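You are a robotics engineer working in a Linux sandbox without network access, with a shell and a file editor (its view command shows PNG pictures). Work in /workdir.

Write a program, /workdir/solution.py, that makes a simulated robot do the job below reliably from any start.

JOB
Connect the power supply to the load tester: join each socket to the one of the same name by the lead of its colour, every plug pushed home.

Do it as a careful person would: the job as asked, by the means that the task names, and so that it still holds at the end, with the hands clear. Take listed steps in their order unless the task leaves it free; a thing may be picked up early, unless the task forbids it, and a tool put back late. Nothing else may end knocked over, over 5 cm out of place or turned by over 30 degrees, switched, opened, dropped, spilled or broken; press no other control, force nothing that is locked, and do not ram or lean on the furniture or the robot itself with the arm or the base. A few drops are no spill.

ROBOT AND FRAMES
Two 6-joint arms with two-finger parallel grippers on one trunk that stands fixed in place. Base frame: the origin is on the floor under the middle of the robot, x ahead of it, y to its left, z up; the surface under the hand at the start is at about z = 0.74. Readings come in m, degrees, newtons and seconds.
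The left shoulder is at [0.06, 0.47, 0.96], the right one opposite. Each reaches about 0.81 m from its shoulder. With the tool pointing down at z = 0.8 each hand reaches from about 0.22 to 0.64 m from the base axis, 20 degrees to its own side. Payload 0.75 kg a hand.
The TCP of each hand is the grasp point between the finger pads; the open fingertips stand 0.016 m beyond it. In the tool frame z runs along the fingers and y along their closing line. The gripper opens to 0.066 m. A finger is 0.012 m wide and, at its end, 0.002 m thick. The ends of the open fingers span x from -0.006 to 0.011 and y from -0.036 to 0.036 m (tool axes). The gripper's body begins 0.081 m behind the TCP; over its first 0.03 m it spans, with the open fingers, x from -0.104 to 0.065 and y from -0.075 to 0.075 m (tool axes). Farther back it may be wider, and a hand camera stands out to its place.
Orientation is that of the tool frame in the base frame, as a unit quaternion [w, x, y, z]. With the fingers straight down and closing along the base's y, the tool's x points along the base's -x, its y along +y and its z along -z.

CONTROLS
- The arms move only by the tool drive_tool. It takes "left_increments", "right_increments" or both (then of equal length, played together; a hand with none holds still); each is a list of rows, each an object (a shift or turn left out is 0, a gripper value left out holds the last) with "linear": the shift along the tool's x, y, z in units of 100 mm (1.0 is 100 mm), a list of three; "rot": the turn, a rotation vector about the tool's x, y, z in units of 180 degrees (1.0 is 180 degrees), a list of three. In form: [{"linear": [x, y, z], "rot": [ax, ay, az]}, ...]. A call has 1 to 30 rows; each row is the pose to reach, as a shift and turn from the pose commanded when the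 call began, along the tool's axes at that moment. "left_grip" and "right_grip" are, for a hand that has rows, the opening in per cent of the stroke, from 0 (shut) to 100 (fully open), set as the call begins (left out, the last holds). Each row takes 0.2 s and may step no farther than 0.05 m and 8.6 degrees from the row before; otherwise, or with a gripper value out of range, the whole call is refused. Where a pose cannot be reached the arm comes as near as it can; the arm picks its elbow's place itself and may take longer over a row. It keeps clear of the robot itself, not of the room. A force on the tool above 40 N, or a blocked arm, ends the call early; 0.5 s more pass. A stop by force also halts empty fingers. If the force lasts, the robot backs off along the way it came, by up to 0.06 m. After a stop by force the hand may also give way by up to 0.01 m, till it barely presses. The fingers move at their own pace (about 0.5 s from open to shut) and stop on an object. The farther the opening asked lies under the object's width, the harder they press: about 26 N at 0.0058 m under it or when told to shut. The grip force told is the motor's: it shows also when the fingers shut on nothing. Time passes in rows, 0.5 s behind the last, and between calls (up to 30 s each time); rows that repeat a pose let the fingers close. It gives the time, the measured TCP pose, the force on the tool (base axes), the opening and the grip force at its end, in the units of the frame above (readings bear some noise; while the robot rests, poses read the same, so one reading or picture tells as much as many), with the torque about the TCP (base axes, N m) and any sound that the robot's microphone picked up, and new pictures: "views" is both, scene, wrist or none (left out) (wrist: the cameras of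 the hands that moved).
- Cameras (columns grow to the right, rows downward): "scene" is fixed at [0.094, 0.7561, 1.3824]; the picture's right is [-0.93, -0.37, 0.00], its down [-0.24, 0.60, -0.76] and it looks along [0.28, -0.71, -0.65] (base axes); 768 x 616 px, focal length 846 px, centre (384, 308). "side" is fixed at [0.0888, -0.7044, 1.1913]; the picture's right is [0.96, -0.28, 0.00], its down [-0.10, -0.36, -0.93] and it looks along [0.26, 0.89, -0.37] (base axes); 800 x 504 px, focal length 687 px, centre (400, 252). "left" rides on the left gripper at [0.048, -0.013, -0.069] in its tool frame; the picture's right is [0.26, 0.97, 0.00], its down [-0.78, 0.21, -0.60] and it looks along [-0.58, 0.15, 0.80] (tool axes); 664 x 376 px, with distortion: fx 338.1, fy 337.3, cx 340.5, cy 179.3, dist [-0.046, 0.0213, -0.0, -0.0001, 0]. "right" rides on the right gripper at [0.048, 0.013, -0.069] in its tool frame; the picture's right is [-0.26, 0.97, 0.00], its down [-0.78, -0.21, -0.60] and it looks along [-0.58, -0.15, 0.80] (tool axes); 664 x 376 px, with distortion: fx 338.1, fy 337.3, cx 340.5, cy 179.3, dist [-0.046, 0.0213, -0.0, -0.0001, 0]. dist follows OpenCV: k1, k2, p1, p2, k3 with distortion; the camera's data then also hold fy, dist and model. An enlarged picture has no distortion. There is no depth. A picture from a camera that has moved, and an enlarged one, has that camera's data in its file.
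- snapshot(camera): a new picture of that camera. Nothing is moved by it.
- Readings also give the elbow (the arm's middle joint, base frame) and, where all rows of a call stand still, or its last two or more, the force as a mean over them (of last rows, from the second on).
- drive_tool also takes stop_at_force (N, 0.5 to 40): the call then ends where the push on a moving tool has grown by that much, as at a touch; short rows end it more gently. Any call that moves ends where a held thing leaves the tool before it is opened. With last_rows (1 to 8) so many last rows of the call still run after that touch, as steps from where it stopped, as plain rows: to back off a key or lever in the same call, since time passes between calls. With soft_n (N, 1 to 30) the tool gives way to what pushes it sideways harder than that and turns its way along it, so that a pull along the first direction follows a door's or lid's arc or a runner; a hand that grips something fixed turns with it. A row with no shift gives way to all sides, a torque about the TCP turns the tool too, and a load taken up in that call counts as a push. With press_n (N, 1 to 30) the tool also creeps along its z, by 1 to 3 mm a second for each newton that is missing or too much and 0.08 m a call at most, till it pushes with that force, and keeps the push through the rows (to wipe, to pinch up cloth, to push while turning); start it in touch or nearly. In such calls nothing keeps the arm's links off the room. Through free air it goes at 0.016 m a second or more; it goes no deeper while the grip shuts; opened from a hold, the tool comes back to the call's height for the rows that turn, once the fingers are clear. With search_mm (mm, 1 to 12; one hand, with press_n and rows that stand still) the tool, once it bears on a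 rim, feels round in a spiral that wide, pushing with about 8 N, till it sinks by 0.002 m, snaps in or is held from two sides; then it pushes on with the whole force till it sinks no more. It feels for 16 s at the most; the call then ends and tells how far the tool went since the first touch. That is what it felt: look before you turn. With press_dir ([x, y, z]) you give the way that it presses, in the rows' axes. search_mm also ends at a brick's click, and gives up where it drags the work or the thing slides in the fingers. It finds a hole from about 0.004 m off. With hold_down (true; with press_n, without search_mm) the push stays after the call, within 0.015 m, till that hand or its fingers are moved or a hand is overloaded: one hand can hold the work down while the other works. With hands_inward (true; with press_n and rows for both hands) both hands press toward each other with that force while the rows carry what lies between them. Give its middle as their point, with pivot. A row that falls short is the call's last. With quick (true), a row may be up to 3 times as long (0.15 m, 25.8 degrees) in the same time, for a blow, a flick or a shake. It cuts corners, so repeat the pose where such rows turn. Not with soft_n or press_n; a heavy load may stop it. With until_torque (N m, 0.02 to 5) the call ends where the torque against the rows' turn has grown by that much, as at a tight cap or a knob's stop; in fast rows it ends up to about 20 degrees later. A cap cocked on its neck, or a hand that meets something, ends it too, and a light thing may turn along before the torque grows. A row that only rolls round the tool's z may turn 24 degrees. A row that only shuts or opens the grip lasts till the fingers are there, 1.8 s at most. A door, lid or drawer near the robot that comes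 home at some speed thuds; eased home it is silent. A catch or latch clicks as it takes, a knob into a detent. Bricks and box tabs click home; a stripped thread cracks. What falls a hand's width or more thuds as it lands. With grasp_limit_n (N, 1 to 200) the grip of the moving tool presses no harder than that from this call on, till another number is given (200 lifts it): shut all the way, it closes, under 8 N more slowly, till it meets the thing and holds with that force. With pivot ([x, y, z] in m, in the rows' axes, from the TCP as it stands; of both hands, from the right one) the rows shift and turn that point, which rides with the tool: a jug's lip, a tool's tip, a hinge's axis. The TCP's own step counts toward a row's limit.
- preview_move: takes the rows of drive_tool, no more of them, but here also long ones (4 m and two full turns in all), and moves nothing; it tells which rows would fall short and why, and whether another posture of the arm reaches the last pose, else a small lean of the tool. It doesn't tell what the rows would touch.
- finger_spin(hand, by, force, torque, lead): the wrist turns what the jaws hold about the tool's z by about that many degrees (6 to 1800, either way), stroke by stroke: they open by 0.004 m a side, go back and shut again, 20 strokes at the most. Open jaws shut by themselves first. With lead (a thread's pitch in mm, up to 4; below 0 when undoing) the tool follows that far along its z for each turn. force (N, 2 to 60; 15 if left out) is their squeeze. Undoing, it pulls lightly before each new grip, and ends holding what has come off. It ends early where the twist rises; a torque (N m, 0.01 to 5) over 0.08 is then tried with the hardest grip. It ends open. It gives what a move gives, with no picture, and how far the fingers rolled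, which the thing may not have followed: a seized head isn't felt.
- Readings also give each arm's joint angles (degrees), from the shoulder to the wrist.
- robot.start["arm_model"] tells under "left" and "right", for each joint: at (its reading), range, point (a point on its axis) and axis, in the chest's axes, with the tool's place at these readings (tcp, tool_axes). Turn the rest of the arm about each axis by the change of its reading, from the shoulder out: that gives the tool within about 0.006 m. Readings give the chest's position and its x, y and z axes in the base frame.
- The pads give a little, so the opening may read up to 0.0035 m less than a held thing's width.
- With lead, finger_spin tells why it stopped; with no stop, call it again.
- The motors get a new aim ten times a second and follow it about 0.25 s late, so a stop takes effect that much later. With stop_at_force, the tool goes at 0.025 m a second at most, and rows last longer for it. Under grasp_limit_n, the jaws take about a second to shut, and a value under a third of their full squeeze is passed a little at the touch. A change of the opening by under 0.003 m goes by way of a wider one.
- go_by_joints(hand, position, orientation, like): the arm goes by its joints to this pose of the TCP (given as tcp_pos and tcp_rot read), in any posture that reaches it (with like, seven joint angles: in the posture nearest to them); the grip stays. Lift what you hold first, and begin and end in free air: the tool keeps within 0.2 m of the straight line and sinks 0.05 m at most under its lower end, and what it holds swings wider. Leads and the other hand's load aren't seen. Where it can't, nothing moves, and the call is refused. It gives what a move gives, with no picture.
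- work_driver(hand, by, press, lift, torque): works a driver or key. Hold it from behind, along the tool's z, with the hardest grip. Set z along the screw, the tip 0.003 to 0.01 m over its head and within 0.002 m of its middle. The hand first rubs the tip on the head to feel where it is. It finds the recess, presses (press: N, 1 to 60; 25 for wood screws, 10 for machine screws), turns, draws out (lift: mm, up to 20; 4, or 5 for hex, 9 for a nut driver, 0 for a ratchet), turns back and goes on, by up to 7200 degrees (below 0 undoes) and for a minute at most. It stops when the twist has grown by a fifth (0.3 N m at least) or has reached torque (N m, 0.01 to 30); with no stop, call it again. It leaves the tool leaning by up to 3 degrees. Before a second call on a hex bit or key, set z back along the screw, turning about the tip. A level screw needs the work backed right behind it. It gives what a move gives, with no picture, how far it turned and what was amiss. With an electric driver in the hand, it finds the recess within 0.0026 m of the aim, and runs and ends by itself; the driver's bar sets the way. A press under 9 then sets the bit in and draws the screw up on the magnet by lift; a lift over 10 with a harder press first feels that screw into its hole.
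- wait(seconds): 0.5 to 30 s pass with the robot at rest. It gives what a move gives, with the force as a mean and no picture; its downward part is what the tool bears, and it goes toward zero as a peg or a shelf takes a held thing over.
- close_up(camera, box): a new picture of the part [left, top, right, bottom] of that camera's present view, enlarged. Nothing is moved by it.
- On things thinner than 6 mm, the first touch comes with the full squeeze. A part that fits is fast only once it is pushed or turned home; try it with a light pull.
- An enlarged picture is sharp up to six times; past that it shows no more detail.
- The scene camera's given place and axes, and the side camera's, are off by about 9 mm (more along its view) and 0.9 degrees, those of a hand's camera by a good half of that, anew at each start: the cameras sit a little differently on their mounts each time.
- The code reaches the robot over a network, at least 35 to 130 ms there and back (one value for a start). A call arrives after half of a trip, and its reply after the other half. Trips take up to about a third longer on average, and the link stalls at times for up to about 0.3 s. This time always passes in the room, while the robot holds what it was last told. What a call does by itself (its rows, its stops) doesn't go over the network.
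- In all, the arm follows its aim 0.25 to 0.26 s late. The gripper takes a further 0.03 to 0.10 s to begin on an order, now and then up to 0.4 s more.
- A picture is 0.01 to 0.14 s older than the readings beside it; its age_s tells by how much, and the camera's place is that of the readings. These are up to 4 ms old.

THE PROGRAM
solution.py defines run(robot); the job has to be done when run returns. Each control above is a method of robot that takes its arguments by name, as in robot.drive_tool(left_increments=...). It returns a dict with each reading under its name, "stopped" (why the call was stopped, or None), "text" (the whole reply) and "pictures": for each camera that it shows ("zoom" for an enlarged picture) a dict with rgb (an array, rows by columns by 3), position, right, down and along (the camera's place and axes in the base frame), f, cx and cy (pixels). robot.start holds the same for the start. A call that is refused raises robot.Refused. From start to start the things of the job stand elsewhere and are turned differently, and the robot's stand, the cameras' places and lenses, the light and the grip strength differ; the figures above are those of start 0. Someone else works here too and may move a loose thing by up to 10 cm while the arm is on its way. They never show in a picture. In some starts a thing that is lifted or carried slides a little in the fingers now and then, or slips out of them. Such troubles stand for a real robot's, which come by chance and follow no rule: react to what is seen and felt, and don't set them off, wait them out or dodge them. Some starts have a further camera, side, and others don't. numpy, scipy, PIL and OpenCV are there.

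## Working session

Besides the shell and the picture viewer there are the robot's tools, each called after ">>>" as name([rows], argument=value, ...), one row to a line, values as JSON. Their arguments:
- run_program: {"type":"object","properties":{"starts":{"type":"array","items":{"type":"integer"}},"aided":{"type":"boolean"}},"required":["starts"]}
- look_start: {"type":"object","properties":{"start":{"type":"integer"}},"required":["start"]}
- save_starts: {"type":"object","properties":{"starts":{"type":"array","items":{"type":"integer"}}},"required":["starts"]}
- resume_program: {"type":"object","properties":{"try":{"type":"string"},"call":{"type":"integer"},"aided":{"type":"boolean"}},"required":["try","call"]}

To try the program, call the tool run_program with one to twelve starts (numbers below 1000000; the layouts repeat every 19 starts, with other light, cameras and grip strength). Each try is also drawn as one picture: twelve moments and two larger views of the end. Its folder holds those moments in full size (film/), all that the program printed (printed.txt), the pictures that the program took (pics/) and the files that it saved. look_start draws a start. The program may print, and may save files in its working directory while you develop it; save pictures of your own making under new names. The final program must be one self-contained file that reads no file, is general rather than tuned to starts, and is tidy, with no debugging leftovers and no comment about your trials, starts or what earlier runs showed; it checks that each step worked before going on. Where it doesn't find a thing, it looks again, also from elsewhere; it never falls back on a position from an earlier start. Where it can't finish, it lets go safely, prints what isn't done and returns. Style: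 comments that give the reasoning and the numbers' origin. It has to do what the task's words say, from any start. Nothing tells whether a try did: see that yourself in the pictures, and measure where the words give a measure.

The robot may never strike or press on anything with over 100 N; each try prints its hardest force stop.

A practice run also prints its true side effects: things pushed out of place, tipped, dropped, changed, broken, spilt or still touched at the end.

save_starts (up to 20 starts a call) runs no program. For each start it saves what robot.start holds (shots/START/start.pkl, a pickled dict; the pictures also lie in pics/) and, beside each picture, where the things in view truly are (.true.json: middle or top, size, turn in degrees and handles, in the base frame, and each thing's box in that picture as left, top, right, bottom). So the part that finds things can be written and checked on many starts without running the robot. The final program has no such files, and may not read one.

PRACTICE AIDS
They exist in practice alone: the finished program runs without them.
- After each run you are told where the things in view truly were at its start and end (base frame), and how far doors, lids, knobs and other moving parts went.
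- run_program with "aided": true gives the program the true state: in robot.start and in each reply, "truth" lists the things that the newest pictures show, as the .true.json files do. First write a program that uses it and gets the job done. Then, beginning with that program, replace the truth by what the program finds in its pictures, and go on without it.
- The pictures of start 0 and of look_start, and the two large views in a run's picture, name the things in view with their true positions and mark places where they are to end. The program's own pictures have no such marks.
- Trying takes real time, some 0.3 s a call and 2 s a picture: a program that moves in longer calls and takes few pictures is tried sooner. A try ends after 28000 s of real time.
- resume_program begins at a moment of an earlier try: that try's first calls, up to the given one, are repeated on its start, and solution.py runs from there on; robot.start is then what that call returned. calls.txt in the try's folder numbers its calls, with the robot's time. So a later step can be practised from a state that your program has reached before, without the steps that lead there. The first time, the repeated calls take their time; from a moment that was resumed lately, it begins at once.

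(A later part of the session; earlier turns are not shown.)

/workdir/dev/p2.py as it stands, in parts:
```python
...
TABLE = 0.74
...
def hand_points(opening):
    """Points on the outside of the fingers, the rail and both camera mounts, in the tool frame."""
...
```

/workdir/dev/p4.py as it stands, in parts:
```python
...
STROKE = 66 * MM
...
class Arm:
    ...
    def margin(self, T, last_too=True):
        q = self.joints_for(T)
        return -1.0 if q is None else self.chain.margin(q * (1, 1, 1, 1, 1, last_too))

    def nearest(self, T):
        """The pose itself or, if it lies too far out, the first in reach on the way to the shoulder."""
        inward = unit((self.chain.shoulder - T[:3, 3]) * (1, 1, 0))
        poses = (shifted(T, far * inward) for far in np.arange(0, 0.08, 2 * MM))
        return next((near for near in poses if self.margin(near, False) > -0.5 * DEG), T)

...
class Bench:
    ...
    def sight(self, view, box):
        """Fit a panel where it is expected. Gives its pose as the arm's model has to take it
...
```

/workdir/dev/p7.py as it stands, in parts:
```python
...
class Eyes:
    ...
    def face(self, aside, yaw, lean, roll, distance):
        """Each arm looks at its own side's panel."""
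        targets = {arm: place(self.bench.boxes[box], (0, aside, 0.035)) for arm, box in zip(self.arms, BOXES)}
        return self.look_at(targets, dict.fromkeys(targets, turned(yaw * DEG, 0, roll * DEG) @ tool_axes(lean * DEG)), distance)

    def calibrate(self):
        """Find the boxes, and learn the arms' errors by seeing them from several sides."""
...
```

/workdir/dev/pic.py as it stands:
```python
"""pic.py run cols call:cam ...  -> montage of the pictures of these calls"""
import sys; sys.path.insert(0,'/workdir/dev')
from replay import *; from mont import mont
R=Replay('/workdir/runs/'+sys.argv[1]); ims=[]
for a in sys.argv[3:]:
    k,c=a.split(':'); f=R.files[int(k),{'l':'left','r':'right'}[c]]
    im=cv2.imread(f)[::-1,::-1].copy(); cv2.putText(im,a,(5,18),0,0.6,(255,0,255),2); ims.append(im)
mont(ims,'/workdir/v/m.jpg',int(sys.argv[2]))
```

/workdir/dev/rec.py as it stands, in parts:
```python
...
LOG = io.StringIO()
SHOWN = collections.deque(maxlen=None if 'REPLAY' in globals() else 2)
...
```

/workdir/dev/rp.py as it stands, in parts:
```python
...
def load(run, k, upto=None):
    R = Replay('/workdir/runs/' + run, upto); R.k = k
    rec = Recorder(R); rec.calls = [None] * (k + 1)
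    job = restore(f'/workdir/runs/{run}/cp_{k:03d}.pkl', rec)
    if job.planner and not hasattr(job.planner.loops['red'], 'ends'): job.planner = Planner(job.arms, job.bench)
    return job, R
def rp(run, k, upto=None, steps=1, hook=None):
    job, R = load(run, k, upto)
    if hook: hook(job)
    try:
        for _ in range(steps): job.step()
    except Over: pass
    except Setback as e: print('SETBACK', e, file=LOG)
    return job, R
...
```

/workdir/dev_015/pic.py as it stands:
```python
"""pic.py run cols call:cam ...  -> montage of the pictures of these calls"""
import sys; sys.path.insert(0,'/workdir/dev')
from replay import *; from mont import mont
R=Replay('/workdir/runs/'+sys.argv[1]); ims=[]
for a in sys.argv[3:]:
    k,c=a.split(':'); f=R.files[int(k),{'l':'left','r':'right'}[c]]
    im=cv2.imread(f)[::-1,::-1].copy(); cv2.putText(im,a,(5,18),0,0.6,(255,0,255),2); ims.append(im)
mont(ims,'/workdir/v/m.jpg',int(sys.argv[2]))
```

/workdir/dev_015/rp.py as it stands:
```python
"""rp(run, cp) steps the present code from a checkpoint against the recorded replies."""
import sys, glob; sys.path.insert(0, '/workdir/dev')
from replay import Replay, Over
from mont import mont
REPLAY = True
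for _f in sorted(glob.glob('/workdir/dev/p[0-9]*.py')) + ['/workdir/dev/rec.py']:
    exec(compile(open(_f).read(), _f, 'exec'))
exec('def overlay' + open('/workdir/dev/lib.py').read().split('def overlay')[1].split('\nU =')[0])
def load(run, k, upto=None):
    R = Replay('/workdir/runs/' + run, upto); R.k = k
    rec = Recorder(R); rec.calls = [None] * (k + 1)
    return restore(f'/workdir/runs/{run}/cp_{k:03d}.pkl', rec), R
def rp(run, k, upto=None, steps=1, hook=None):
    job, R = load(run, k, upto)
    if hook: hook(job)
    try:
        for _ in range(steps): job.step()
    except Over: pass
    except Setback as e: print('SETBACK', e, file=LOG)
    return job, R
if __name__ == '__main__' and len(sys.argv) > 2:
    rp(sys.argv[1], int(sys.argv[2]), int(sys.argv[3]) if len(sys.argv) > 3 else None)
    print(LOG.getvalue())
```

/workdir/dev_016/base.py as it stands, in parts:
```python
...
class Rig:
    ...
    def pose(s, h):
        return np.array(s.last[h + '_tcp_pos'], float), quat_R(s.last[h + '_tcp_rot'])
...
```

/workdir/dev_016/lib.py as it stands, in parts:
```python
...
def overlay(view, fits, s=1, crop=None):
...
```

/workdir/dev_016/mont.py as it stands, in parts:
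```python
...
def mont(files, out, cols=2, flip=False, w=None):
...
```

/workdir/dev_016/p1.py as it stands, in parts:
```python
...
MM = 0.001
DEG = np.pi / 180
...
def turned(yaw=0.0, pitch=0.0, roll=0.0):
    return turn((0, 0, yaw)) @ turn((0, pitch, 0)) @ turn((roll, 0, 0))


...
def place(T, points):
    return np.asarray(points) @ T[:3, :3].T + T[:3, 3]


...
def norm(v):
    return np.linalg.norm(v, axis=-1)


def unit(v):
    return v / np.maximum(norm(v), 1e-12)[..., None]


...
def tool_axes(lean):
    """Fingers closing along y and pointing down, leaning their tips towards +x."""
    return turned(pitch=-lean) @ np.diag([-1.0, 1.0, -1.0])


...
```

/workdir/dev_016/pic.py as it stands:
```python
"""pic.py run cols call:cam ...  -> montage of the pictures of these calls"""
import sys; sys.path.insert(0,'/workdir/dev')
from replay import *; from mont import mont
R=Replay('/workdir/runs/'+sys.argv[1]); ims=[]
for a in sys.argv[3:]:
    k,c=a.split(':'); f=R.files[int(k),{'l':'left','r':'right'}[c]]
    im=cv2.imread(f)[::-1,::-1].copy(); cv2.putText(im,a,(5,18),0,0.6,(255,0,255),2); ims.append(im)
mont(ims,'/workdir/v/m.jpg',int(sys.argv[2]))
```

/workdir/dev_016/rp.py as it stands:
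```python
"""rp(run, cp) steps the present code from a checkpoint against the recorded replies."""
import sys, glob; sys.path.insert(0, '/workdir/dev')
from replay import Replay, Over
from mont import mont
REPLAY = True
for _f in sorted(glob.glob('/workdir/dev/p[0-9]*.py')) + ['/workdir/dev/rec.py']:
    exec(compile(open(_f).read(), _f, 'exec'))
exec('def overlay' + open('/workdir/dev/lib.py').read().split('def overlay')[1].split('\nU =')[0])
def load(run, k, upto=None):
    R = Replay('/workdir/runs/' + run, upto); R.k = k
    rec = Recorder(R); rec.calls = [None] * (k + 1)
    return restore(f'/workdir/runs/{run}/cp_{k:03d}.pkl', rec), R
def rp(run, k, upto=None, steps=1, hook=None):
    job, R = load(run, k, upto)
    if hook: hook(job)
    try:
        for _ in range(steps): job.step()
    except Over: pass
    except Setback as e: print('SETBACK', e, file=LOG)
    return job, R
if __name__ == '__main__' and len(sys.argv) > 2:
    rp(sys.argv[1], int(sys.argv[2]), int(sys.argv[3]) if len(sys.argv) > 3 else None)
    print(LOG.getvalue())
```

```bash
cd /workdir; export OMP_NUM_THREADS=1 OPENBLAS_NUM_THREADS=1; grep "\['left'\]" runs/018_start2/log.txt | awk '{print $1}' | tr '\n' ' ' | cut -c1-400; cat > dev/t30.py <<'E'
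import sys; A=sys.argv[1:]; sys.argv=['x']; exec(open('/workdir/dev/rp.py').read())
job,R=rp(A[0],int(A[1]),int(A[2]))
mont([overlay(v,f,1.5)[::-1,::-1] for v,f in list(SHOWN)[-int(A[3]):]],'/workdir/v/m.jpg',2)
E
ls runs/018_start2/cp*; python3 dev/t30.py 018_start2 195 222 4
```

```text
#108 #109 #144 #145 #180 #181 #201 #202 #210 #211 #219 #220 #228 #229 #237 #238 #246 #247 #255 #256 #264 #265 #289 #290 #298 #299 #307 #308 #316 #317 #325 #326 #334 #335 #343 #344 #352 #353 #377 #378 #386 #387 #395 #396 #404 #405 #413 #414 #422 #423 #431 #432 #440 #441 #465 #466 #474 #475 #483 #484 #492 #493 #501 #502 #510 #511 #519 #520 #528 #529 #553 #554 #562 #563 #571 #572 #580 #581 #589 #590 
runs/018_start2/cp_000.pkl
runs/018_start2/cp_033.pkl
runs/018_start2/cp_052.pkl
runs/018_start2/cp_071.pkl
runs/018_start2/cp_077.pkl
runs/018_start2/cp_093.pkl
runs/018_start2/cp_129.pkl
runs/018_start2/cp_166.pkl
runs/018_start2/cp_195.pkl
runs/018_start2/cp_278.pkl
runs/018_start2/cp_284.pkl
runs/018_start2/cp_366.pkl
runs/018_start2/cp_372.pkl
runs/018_start2/cp_454.pkl
runs/018_start2/cp_460.pkl
runs/018_start2/cp_542.pkl
runs/018_start2/cp_548.pkl
runs/018_start2/cp_630.pkl
runs/018_start2/cp_636.pkl
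runs/018_start2/cp_719.pkl
runs/018_start2/cp_725.pkl
runs/018_start2/cp_807.pkl
runs/018_start2/cp_813.pkl
runs/018_start2/cp_895.pkl
```

View /workdir/v/m.jpg

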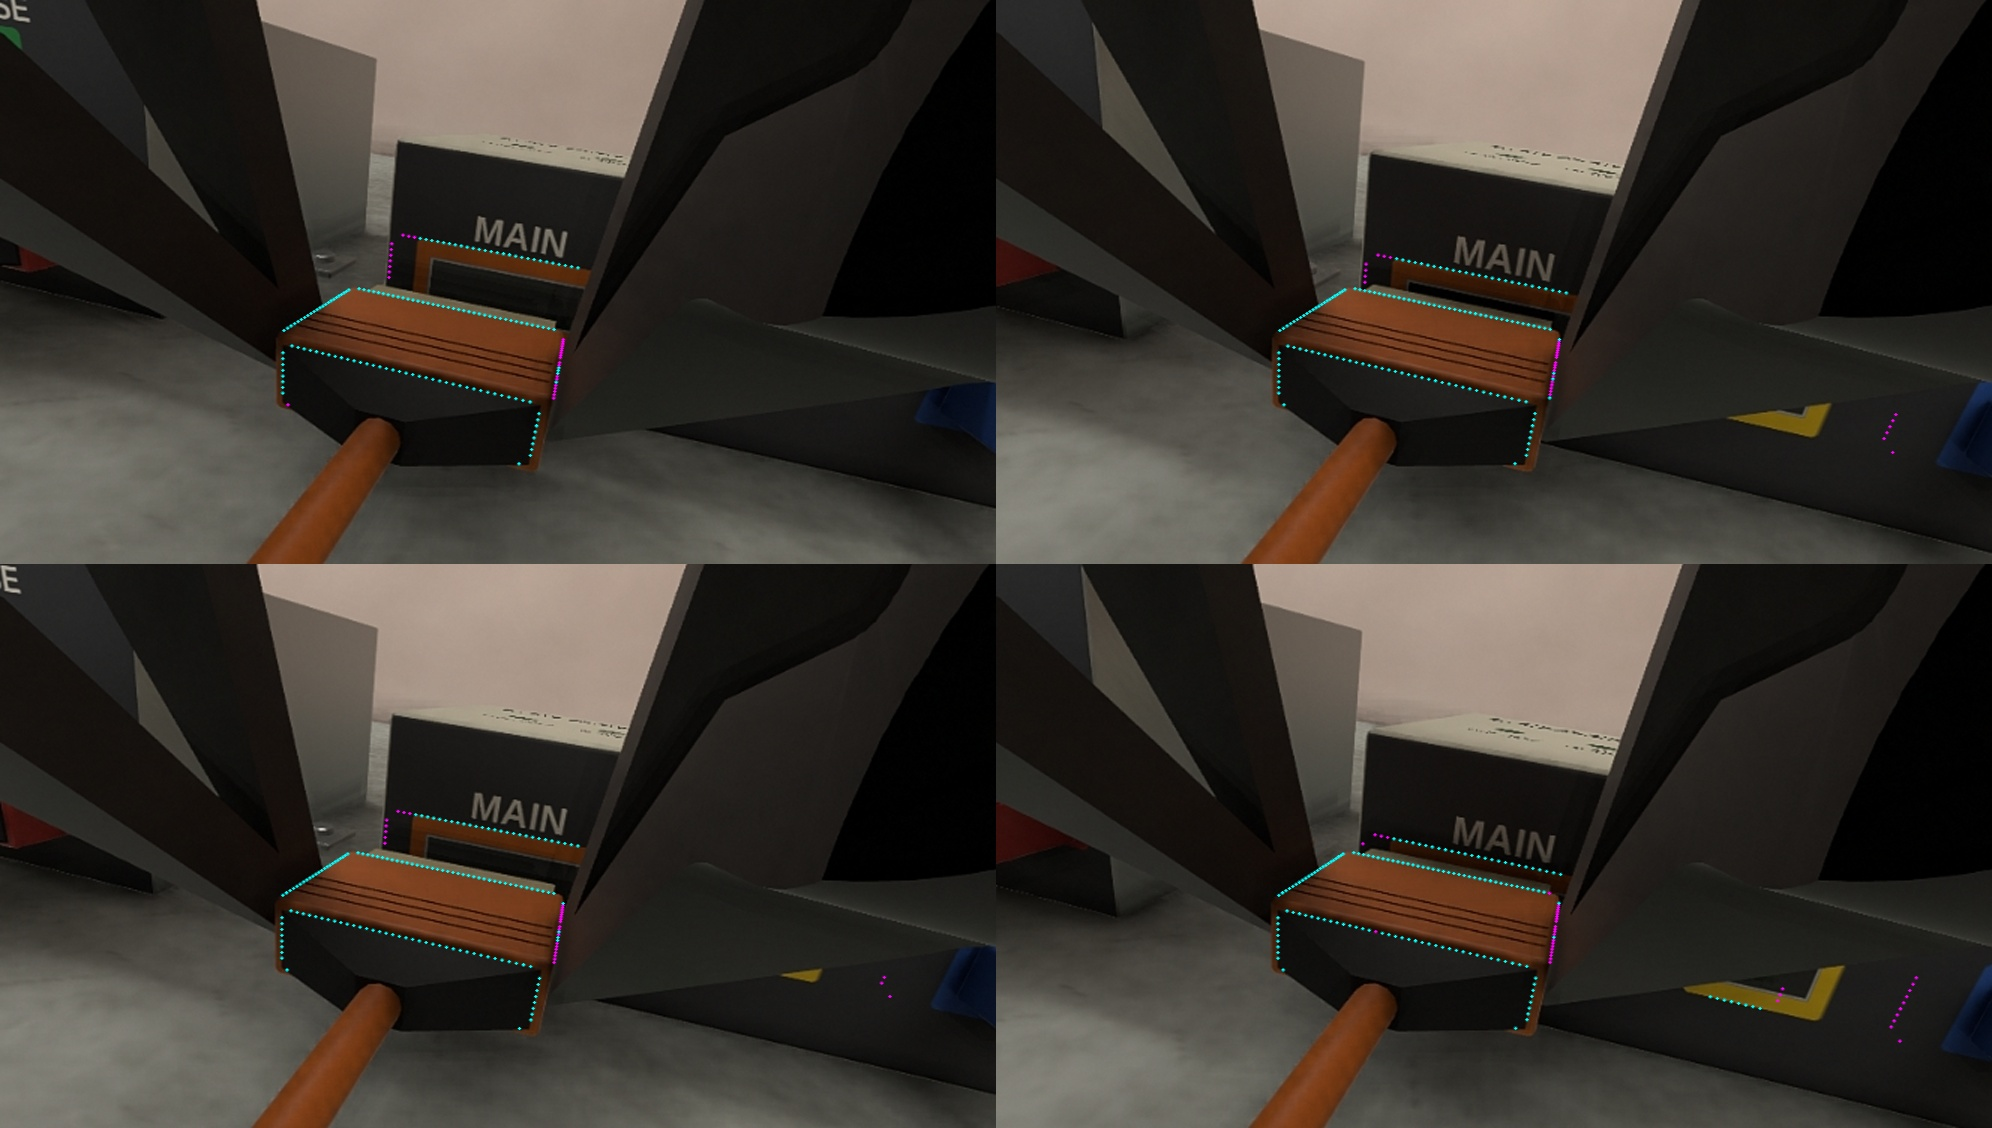

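```bash
cd /workdir; export OMP_NUM_THREADS=1 OPENBLAS_NUM_THREADS=1; grep -E "^(mount|sightings|boxes)" runs/018_start*/log.txt runs/016_start3/log.txt | grep -v "^.*mount .* 1 \[" | sed 's/Counter//; s/runs.//; s/.log.txt//' | cut -c1-200; for r in runs/018_start* runs/016_start{0,3,7,10}; do echo $r; awk '/^socket/{s=$0} /^HOME/{print $2,$3,$4,s}' $r/log.txt | sed 's/  */ /g; s/socket//' | cut -c1-70 | paste - - ; done
```

```text
018_start0:mount left 9 [-3.3 -4.3  1.2 -0.6  0.3 -0.4]
018_start0:mount right 9 [ 0.9  1.2 -3.9 -0.5 -0.   0.1]
018_start0:sightings ({('right', 'tester'): 8, ('left', 'supply'): 7, ('left', 'tester'): 1})
018_start0:sightings ({('left', 'supply'): 8, ('right', 'tester'): 8, ('left', 'tester'): 5, ('right', 'supply'): 2}) [3.1 3.2 3.2 3.4]
018_start0:boxes [475.8 245.1 740.   -0.4] [474.1 -26.7 740.3  -0.5]
018_start1:mount left 9 [  4.1  -1.3 -11.9  -0.3   0.3  -0. ]
018_start1:mount right 9 [ 3.6 -2.5 -0.9 -0.3  0.2  0.5]
018_start1:sightings ({('right', 'tester'): 8, ('left', 'supply'): 7, ('right', 'supply'): 1, ('left', 'tester'): 1})
018_start1:sightings ({('left', 'supply'): 8, ('right', 'tester'): 8, ('left', 'tester'): 5, ('right', 'supply'): 3}) [3.3 3.8 4.4 5.4]
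018_start1:boxes [530.5 195.5 739.9  -0.2] [530.3 -76.9 740.1  -0.2]
018_start2:mount left 9 [-7.8  0.4 10.2  0.  -0.5  0.4]
018_start2:mount right 9 [ 3.   3.2 -4.5 -0.4 -0.  -0.1]
018_start2:sightings ({('left', 'supply'): 7, ('right', 'tester'): 7, ('right', 'supply'): 1})
018_start2:sightings ({('left', 'supply'): 8, ('right', 'tester'): 8, ('left', 'tester'): 3, ('right', 'supply'): 3}) [ 5.   6.   7.7 50.6]
018_start2:boxes [522.  191.1 740.9  -0.1] [524.6 -72.2 739.4  -0.1]
018_start4:mount left 9 [ 2.  -2.   7.6 -0.5  0.2  0.2]
018_start4:mount right 9 [ 0.7 -0.1  9.3 -0.5 -0.2 -0. ]
018_start4:sightings ({('left', 'supply'): 7, ('right', 'tester'): 7, ('left', 'tester'): 1})
018_start4:sightings ({('left', 'supply'): 8, ('right', 'tester'): 8, ('left', 'tester'): 4, ('right', 'supply'): 3}) [4.6 5.4 7.3 9.6]
018_start4:boxes [523.7 196.9 740.2   0.2] [524.7 -74.9 740.1   0. ]
018_start5:mount left 9 [ 1.6  1.9 -2.6 -0.5  0.4 -0.2]
018_start5:mount right 9 [ 2.1  2.3 -2.7 -0.5 -0.2 -0.3]
018_start5:sightings ({('left', 'supply'): 7, ('right', 'tester'): 7, ('left', 'tester'): 1})
018_start5:sightings ({('left', 'supply'): 8, ('right', 'tester'): 8, ('left', 'tester'): 2, ('right', 'supply'): 2}) [4.1 5.3 6.2 7.4]
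018_start5:boxes [473.9 191.6 740.5  -0.2] [473.1 -79.3 739.9  -0.4]
018_start6:mount left 9 [-0.3  1.9 -4.  -0.5  0.7 -0.7]
018_start6:mount right 9 [ 1.4  1.3  2.7 -0.2 -0.2 -0.1]
018_start6:sightings ({('left', 'supply'): 7, ('right', 'tester'): 7, ('right', 'supply'): 2})
018_start6:sightings ({('left', 'supply'): 8, ('right', 'tester'): 8, ('right', 'supply'): 3, ('left', 'tester'): 3}) [4.5 4.6 6.6 9.9]
018_start6:boxes [476.4 102.3 739.8   0.3] [ 477.  -169.6  740.7    0.2]
016_start3:mount left 9 [-2.2 -1.5  5.6  0.  -0.1 -0. ]
016_start3:mount right 9 [-1.4 -4.2 -5.  -0.6  0.3  0.1]
016_start3:sightings ({('right', 'tester'): 8, ('left', 'supply'): 7})
016_start3:sightings ({('left', 'supply'): 8, ('right', 'tester'): 8}) [ 5.4 14.7 15.2 17.6]
016_start3:boxes [466.4 185.8 739.8  -0.9] [479.6 -76.7 740.8  -0.2]
runs/018_start0
red 0 left  87 87 [-0.7 0.9 0.5 0.2 0.1 -0.1]	red 1 right  50 60 [-1.6 1.4 0.8 0.3 0.1 -0.1]
blue 0 left  46 46 [-0.7 0.1 0.7 0.2 0. -0.1]	blue 1 right  48 62 [-1.7 0.1 0.2 0.1 0.2 -0.2]
green 0 left  114 123 [-0.4 0.6 0.1 0.1 -0. -0.1]	green 1 right  50 50 [-1.6 0.6 0.3 0.1 0.1 -0.1]
orange 0 left  35 65 [ 0.1 -0.7 0.4 0.3 -0. -0.2]	
runs/018_start1
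red 0 left  104 104 [-1. 0.7 0.5 0.1 0.1 0. ]	red 1 right  69 72 [-2. 1.3 -0.3 0. 0.1 0. ]
blue 0 left  58 58 [-1. -0. 0.6 0.1 0. -0.1]	blue 1 right  85 85 [-1.7 0.4 0.1 -0.1 0. 0.2]
green 0 left  121 130 [-0.9 0.4 0.2 0.1 0. -0.1]	green 1 right  51 52 [-2.1 0.8 -0.2 -0. 0.1 0.1]
orange 0 left  52 78 [-0.5 -0.5 0.5 0.1 0. -0. ]	orange 1 left  77 77 [-0.4 1.5 1.6 0. -0. 0.2]
yellow 0 left  55 61 [-0.5 0. -0.2 0.1 0.1 0. ]	yellow 1 right  52 54 [-1.8 -0. 0.4 -0.1 0.1 0.1]
runs/018_start2
blue 0 left  39 39 [-0.1 -0.5 1.4 -0.1 -0.1 0. ]	blue 1 right  70 80 [-2.8 0. -0.3 -0.1 0.2 0. ]
red 0 left  47 57 [-0.3 0.3 1.3 0.2 -0. -0.2]	red 1 right  22 38 [-1.2 0. -1.6 -0.1 0.1 0.1]
orange 0 left  46 47 [ 0.1 -1.6 1.7 -0.2 -0.2 -0.1]	
runs/018_start4
blue 0 left  36 46 [-0.4 0. 0.7 0.1 -0. -0.2]	blue 1 right  55 55 [-2.1 0.3 0.3 -0. 0.1 0. ]
red 0 left  77 83 [-0.8 0.6 1. 0.2 0. -0.2]	red 1 right  31 32 [-2.9 1.4 -0.1 0.2 0.2 -0.1]
orange 0 left  56 57 [-1.2 -0.8 0.7 -0. 0. 0. ]	orange 1 left  44 44 [ 0.3 0.4 2.2 -0. -0.1 0.1]
yellow 0 left  56 62 [-0.7 -0. -0.2 0.1 0.1 -0. ]	yellow 1 right  51 52 [-0.7 0.3 0. 0. 0. -0. ]
green 0 left  48 57 [-0.5 0.3 0.3 0.1 0. -0. ]	green 1 right  29 29 [-2.4 0.6 -0.3 0. 0.2 -0. ]
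runs/018_start5
blue 0 left  46 46 [-0.2 -0.4 1.3 -0. -0.1 -0. ]	blue 1 right  76 90 [-2.9 0.7 0.1 -0.1 0.1 0. ]
red 0 left  63 63 [-0.3 0.7 1.3 0.1 0. 0. ]	red 1 right  26 38 [-1.5 0.8 -1.8 -0. 0.1 0.1]
green 0 left  112 120 [-0.3 0.1 0.8 0.1 -0.1 -0.1]	green 1 right  50 51 [-3. 1.3 -0.4 0. 0.1 0.1]
orange 0 left  56 56 [-0.6 -1.1 1.7 -0.1 -0.1 0. ]	orange 1 right  64 65 [-1.2 -0.3 0.7 -0. 0. -0.2]
yellow 0 left  41 46 [-0.1 0.1 0.5 0.1 0. -0. ]	yellow 1 right  28 44 [-1.5 -0.1 -0.1 0.1 0.2 -0.3]
runs/018_start6
red 0 left  81 81 [-1. 0.3 1.1 0.1 0.1 -0. ]	red 1 right  37 43 [-1.9 0.8 0.2 0.1 0.1 -0. ]
blue 0 left  43 43 [-1.3 -0.5 0.7 -0. 0.1 -0. ]	blue 1 right  58 67 [-2. 0.7 0.1 0.2 0.1 0. ]
green 0 left  111 119 [-1.2 0.1 0.6 0.1 0. -0. ]	green 1 right  42 45 [-1.9 1. -0.1 0.1 0.1 0. ]
orange 0 left  63 63 [-1.9 -0.9 0.6 0. 0.1 0.1]	orange 1 right  56 58 [-1.7 -1.1 -0.7 0. 0.2 -0.1]
yellow 0 left  46 50 [-1.2 -0.3 -0.1 0.1 0.1 0. ]	yellow 1 right  37 43 [-0.6 -0.7 -0.9 0.1 0.1 -0.3]
runs/016_start0
red 0 left  83 85 [-0.7 0.9 0.7 0.2 0.1 -0.1]	red 1 right  43 57 [-1.8 1.2 0.9 0.2 0.1 -0.1]
blue 0 left  46 46 [-0.7 -0. 0.8 0.1 0. -0.1]	blue 1 right  63 73 [-1.5 0.3 0.2 0.2 0.1 -0.1]
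green 0 left  105 122 [-0.6 0.3 0.2 0.1 -0. -0.1]	green 1 right  52 57 [-1.7 0.8 0.4 0.1 0.1 -0. ]
orange 0 left  35 65 [-0.3 -0.3 0.6 0.3 -0. -0.2]	orange 1 left  59 59 [ 0.3 1.4 1.1 0.1 -0.1 0.2]
yellow 0 left  47 52 [-0.5 0. -0.2 0.1 0.1 0. ]	yellow 1 right  38 50 [-0.6 -0.7 0.3 -0.1 0. -0.1]
runs/016_start3
red 0 left  47 55 [-1.1 0.4 0.8 0.2 0. -0.1]	red 1 right  44 75 [-3.9 0.2 -3.6 -0.3 0.4 0.2]
blue 0 left  32 44 [ 0.3 -0.3 0.7 -0. -0.1 -0.1]	blue 1 right  73 80 [-3.1 -0.3 -3. -0.3 0.4 0.1]
green 0 left  106 112 [-0.9 -0.1 0.4 0.1 0. -0.1]	green 1 right  43 58 [-2.7 -0.1 -3.5 -0.2 0.3 0.1]
orange 0 left  52 56 [-1.2 -1.1 0.6 -0. 0. -0.1]	orange 1 right  78 83 [-2.7 -1.9 -1.2 -0.1 0.3 -0.2]
yellow 0 left  51 55 [-0.4 -0.2 0.2 0.1 0.1 -0. ]	yellow 1 right  40 40 [-2.9 -2.1 -2.3 -0.4 0.4 -0.2]
runs/016_start7
blue 0 left  60 60 [-0.5 -0.4 1.1 0. -0. -0.1]	blue 1 left  137 137 [ 1.3 1.6 1.6 0.1 -0.2 0.2]
orange 0 left  49 77 [-0.6 -0.5 0.7 0.2 0.1 -0. ]	orange 1 left  55 55 [ 0.1 0.6 1.2 -0. -0.1 0.1]
yellow 0 left  90 96 [-0.6 -0.5 0.5 -0. -0. -0. ]	yellow 1 left  55 60 [ 0.7 1.1 1.3 -0. -0.1 0.2]
red 0 left  50 50 [-0.1 0.4 1.2 0.3 -0. -0.2]	red 1 right  29 34 [-3. 0.5 -0.6 0.1 0.4 -0.1]
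green 0 left  41 42 [-0.8 0.2 0.4 0. 0. -0.1]	green 1 right  20 35 [-2.5 0.2 -0.3 0.1 0.3 -0.2]
runs/016_start10
red 0 left  81 87 [-0.6 0.7 0.4 0.2 0.1 0.1]	red 1 right  44 52 [-2.7 1.6 0.3 0.2 0.1 -0. ]
blue 0 left  41 41 [-0.5 0.2 0.4 0.3 0. -0.2]	blue 1 right  52 68 [-2. 0.4 0.2 0.1 0.1 -0.1]
green 0 left  100 101 [-0.3 0.5 0.1 0.2 -0. -0.2]	green 1 right  45 52 [-2.1 0.7 -0.1 0.1 0.1 0. ]
orange 0 left  67 67 [-0.8 -0.5 0.2 0.1 0. -0. ]	orange 1 right  32 32 [-0.1 -1.3 0.3 -0.1 0. -0.2]
yellow 0 left  42 53 [-0.1 -0. 0.1 0.1 -0. -0.1]	yellow 1 right  18 18 [-0.2 -0.9 -0.3 -0.1 0.1 -0.1]
```

```bash
cd /workdir; export OMP_NUM_THREADS=1 OPENBLAS_NUM_THREADS=1; head -30 runs/018_start2/log.txt | grep "^#" | cut -c1-60 | tr '\n' ' '; python3 dev/pic.py 018_start2 2 12:l 13:l 8:r 9:r; cp v/m.jpg v/m1.jpg;  python3 dev/pic.py 016_start3 2 12:l 13:l 8:r 9:r; python3 -c "
import cv2,numpy as np
cv2.imwrite('v/m.jpg',cv2.resize(np.hstack([cv2.imread('v/m1.jpg'),cv2.imread('v/m.jpg')]),None,fx=0.7,fy=0.7,interpolation=cv2.INTER_AREA))"
```

```text
#1 t=0.9 go_by #2 t=1.6 go_by #3 t=2.8 drive ['right', 'left'] #4 t=6.2 drive ['right', 'left'] #5 t=9.2 drive ['right', 'left'] #6 t=12.5 drive ['right', 'left'] #7 t=15.8 drive ['right', 'left'] #8 t=19.6 drive ['right', 'left'] #9 t=20.9 drive #10 t=24.1 drive ['right', 'left'] #11 t=25.2 drive #12 t=27.7 drive ['right', 'left'] #13 t=28.8 drive #14 t=32.6 drive ['right', 'left'] #15 t=38.2 drive ['right', 'left'] #16 t=40.1 drive ['right', 'left'] #17 t=42.1 drive ['right', 'left'] Traceback (most recent call last):
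  File "/workdir/dev/pic.py", line 6, in <module>
    k,c=a.split(':'); f=R.files[int(k),{'l':'left','r':'right'}[c]]
                        ~~~~~~~^^^^^^^^^^^^^^^^^^^^^^^^^^^^^^^^^^^^
KeyError: (13, 'left')
Traceback (most recent call last):
  File "/workdir/dev/pic.py", line 6, in <module>
    k,c=a.split(':'); f=R.files[int(k),{'l':'left','r':'right'}[c]]
                        ~~~~~~~^^^^^^^^^^^^^^^^^^^^^^^^^^^^^^^^^^^^
KeyError: (13, 'left')
```

View /workdir/v/m.jpg

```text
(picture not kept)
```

```bash
cd /workdir; export OMP_NUM_THREADS=1 OPENBLAS_NUM_THREADS=1; cat > dev/t31.py <<'E'
"""calibration replay; shows cross views"""
import sys; A=sys.argv[1:]; sys.argv=['x']; exec(open('/workdir/dev/rp.py').read())
ims=[]
for run in A:
    job,R=load(run,0); got=[]; face=job.eyes.face
    def f(*a):
        v=face(*a); got.append(v); return v
    job.eyes.face=f; job.eyes.calibrate(); b=job.bench
    for view,box in ((got[-1][0],'tester'),(got[1][-1],'supply')):
        fit=b.sight(view,box)[1]; ims.append(overlay(view,[fit])[::-1,::-1]); print(run,view.arm.hand,fit.found,fit.expected)
    print(*[l for l in LOG.getvalue().split('\n') if l[:5] in('sight','boxes')][-3:],sep='\n'); print(*(a.errors/np.r_[[DEG]*6,U] for a in job.arms))
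mont(ims,'/workdir/v/m.jpg',2)
E
python3 dev/t31.py 018_start2 016_start3
```

```text
018_start2 left 106 111
018_start2 right 30 51
sightings Counter({('left', 'supply'): 7, ('right', 'tester'): 7, ('right', 'supply'): 1})
sightings Counter({('left', 'supply'): 8, ('right', 'tester'): 8, ('left', 'tester'): 3, ('right', 'supply'): 3}) [ 5.   6.   7.7 50.6]
boxes [522.  191.1 740.9  -0.1] [524.6 -72.2 739.4  -0.1]
[-0.5 -0.5  0.3  2.6 -0.6 -0.4 -0.2 -0.7 -0.8 -0.1  0.3  0. ] [-0.5 -0.5 -0.   1.5  0.   1.5  2.7 -0.5  5.6  0.2 -0.2  0. ]
016_start3 left 15 136
016_start3 right 27 86
sightings Counter({('right', 'tester'): 8, ('left', 'supply'): 7})
sightings Counter({('left', 'supply'): 8, ('right', 'tester'): 8}) [ 5.4 14.8 15.3 17.6]
boxes [466.5 185.8 739.8  -0.9] [479.6 -76.6 740.8  -0.2]
[-0.   0.1 -0.4  2.6  0.9 -2.1  0.7 -1.  -0.2  0.1  0.1  0. ] [ 0.   0.5 -1.1 -3.2  1.1 -1.7  4.   0.3  5.3  0.  -0.7 -0. ]
```

View /workdir/v/m.jpg

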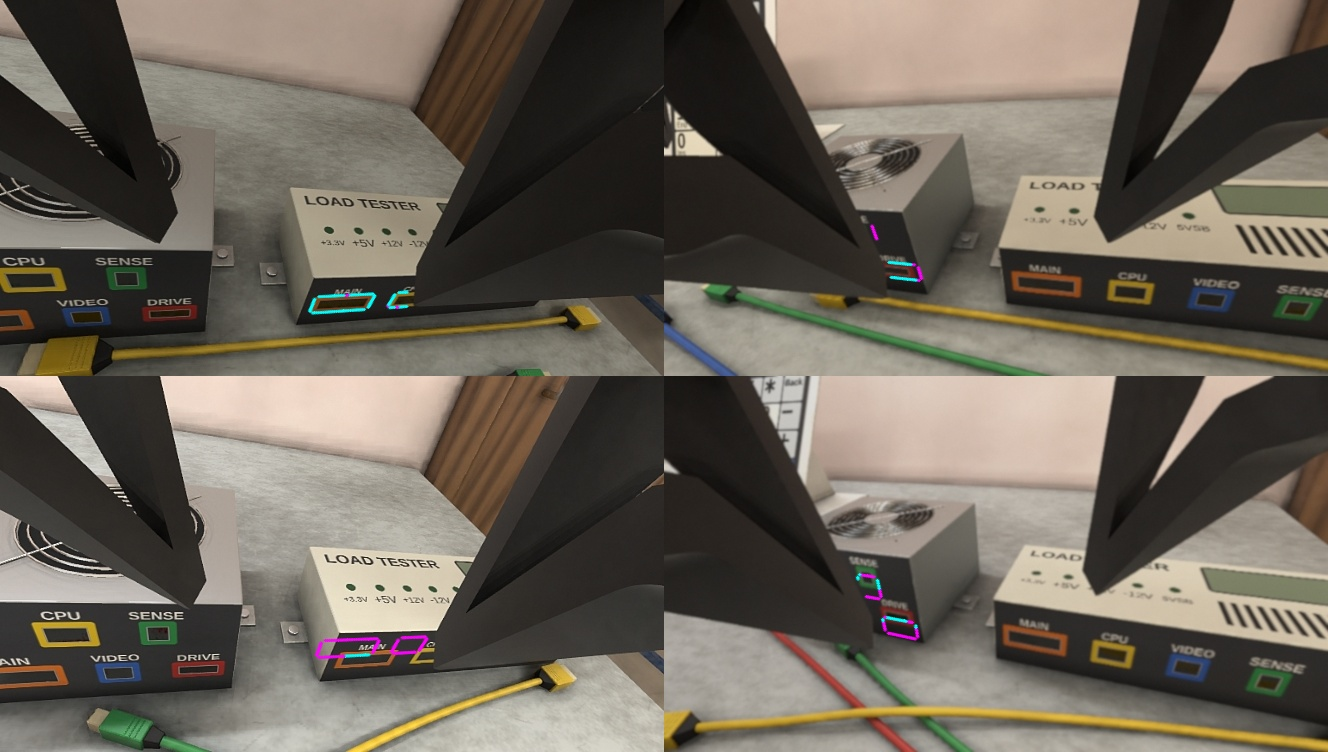

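```bash
cd /workdir; export OMP_NUM_THREADS=1 OPENBLAS_NUM_THREADS=1; grep -h "^boxes" runs/*/log.txt | awk '{gsub(/[\[\]]/," "); printf "%d/%d ", ($2+15)/50, ($3+30)/50}' | tr ' ' '\n' | sort | uniq -c | tr '\n' ';'; cat > dev/t32.py <<'E'
import sys; sys.argv=['x']; exec(open('/workdir/dev/rp.py').read())
job,R=load('018_start2',33)
for k,s in ((0,-1),(1,1)):
  arm=job.arms[k]; arm.errors[:]=0; eye=arm.told[:3,3]
  for yaw,lean,dist in itertools.product((25,35,45),(25,35),(0.24,0.3)):
    out=[]
    for x,y in itertools.product((0.47,0.52),(0.095,0.145,0.195,0.245,0.295)):
        target=np.array([x,y-0.272+0.04 if k==0 else y-0.02,TABLE+0.035]); R_=turned(s*yaw*DEG)@tool_axes(lean*DEG)
        sight = eye + unit(np.array([9, 0, 25]) * MM - eye) * dist
        T=pose(target-R_@sight,R_); N=arm.nearest(T)
        out.append('%3d'%(norm(N[:3,3]-T[:3,3])/MM) if arm.margin(N)>-0.5*DEG else '  x')
    print(arm.hand,yaw,lean,dist,*out, 'low',round(place(T,hand_points(STROKE))[:,2].min()-TABLE,3), 'minx', round(place(T,hand_points(STROKE))[:,0].min(),3))
E
python3 dev/t32.py
```

```text
      6 10/4;      1 10/6;      1 9/2;      5 9/4;      2 9/5;left 25 25 0.24   0   0   0   0   0  19   0   0   0   0 low 0.136 minx 0.326
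left 25 25 0.3   0   0   0   0   0   0   0   0   0   0 low 0.176 minx 0.283
left 25 35 0.24   0   0   0   0   0   0   0   0   0   0 low 0.117 minx 0.302
left 25 35 0.3   0   0   0   0   0   0   0   0   0   0 low 0.149 minx 0.254
left 35 25 0.24   0   0   0   0   0   0   0   0   0   0 low 0.136 minx 0.335
left 35 25 0.3   0   0   0   0   0   0   0   0   0   0 low 0.176 minx 0.295
left 35 35 0.24   0   0   0   0   0   0   0   0   0   0 low 0.117 minx 0.309
left 35 35 0.3   0   0   0   0   0   0   0   0   0   0 low 0.149 minx 0.264
left 45 25 0.24   0   0   0   0   0   0   0   0   0   0 low 0.136 minx 0.34
left 45 25 0.3   0   0   0   0   0   0   0   0   0   0 low 0.176 minx 0.304
left 45 35 0.24   0   0   0   0   0   0   0   0   0   0 low 0.117 minx 0.318
left 45 35 0.3   0   0   0   0   0   0   0   0   0   0 low 0.149 minx 0.278
right 25 25 0.24   0   0  32  78   x   0   8  51   x   x low 0.136 minx 0.324
right 25 25 0.3   0   0  16  61   x   0   0  32   x   x low 0.176 minx 0.281
right 25 35 0.24   0   0   0  41   x   0   0   9  57   x low 0.116 minx 0.301
right 25 35 0.3   0   0   0  17  65   0   0   0  29  78 low 0.148 minx 0.252
right 35 25 0.24   0   0  10  56   x   0   0  32  75   x low 0.136 minx 0.333
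right 35 25 0.3   0   0   0  31   x   0   0   6  52   x low 0.176 minx 0.293
right 35 35 0.24   0   0   0  12  58   0   0   0  29  76 low 0.116 minx 0.307
right 35 35 0.3   0   0   0   0  25   0   0   0   0  42 low 0.148 minx 0.262
right 45 25 0.24   0   0   0  38   x   0   0  18  61   x low 0.136 minx 0.339
right 45 25 0.3   0   0   0  10  55   0   0   0  29  76 low 0.176 minx 0.303
right 45 35 0.24   0   0   0   0  36   0   0   0   9  55 low 0.116 minx 0.317
right 45 35 0.3   0   0   0   0   0   0   0   0   0  13 low 0.148 minx 0.276
```

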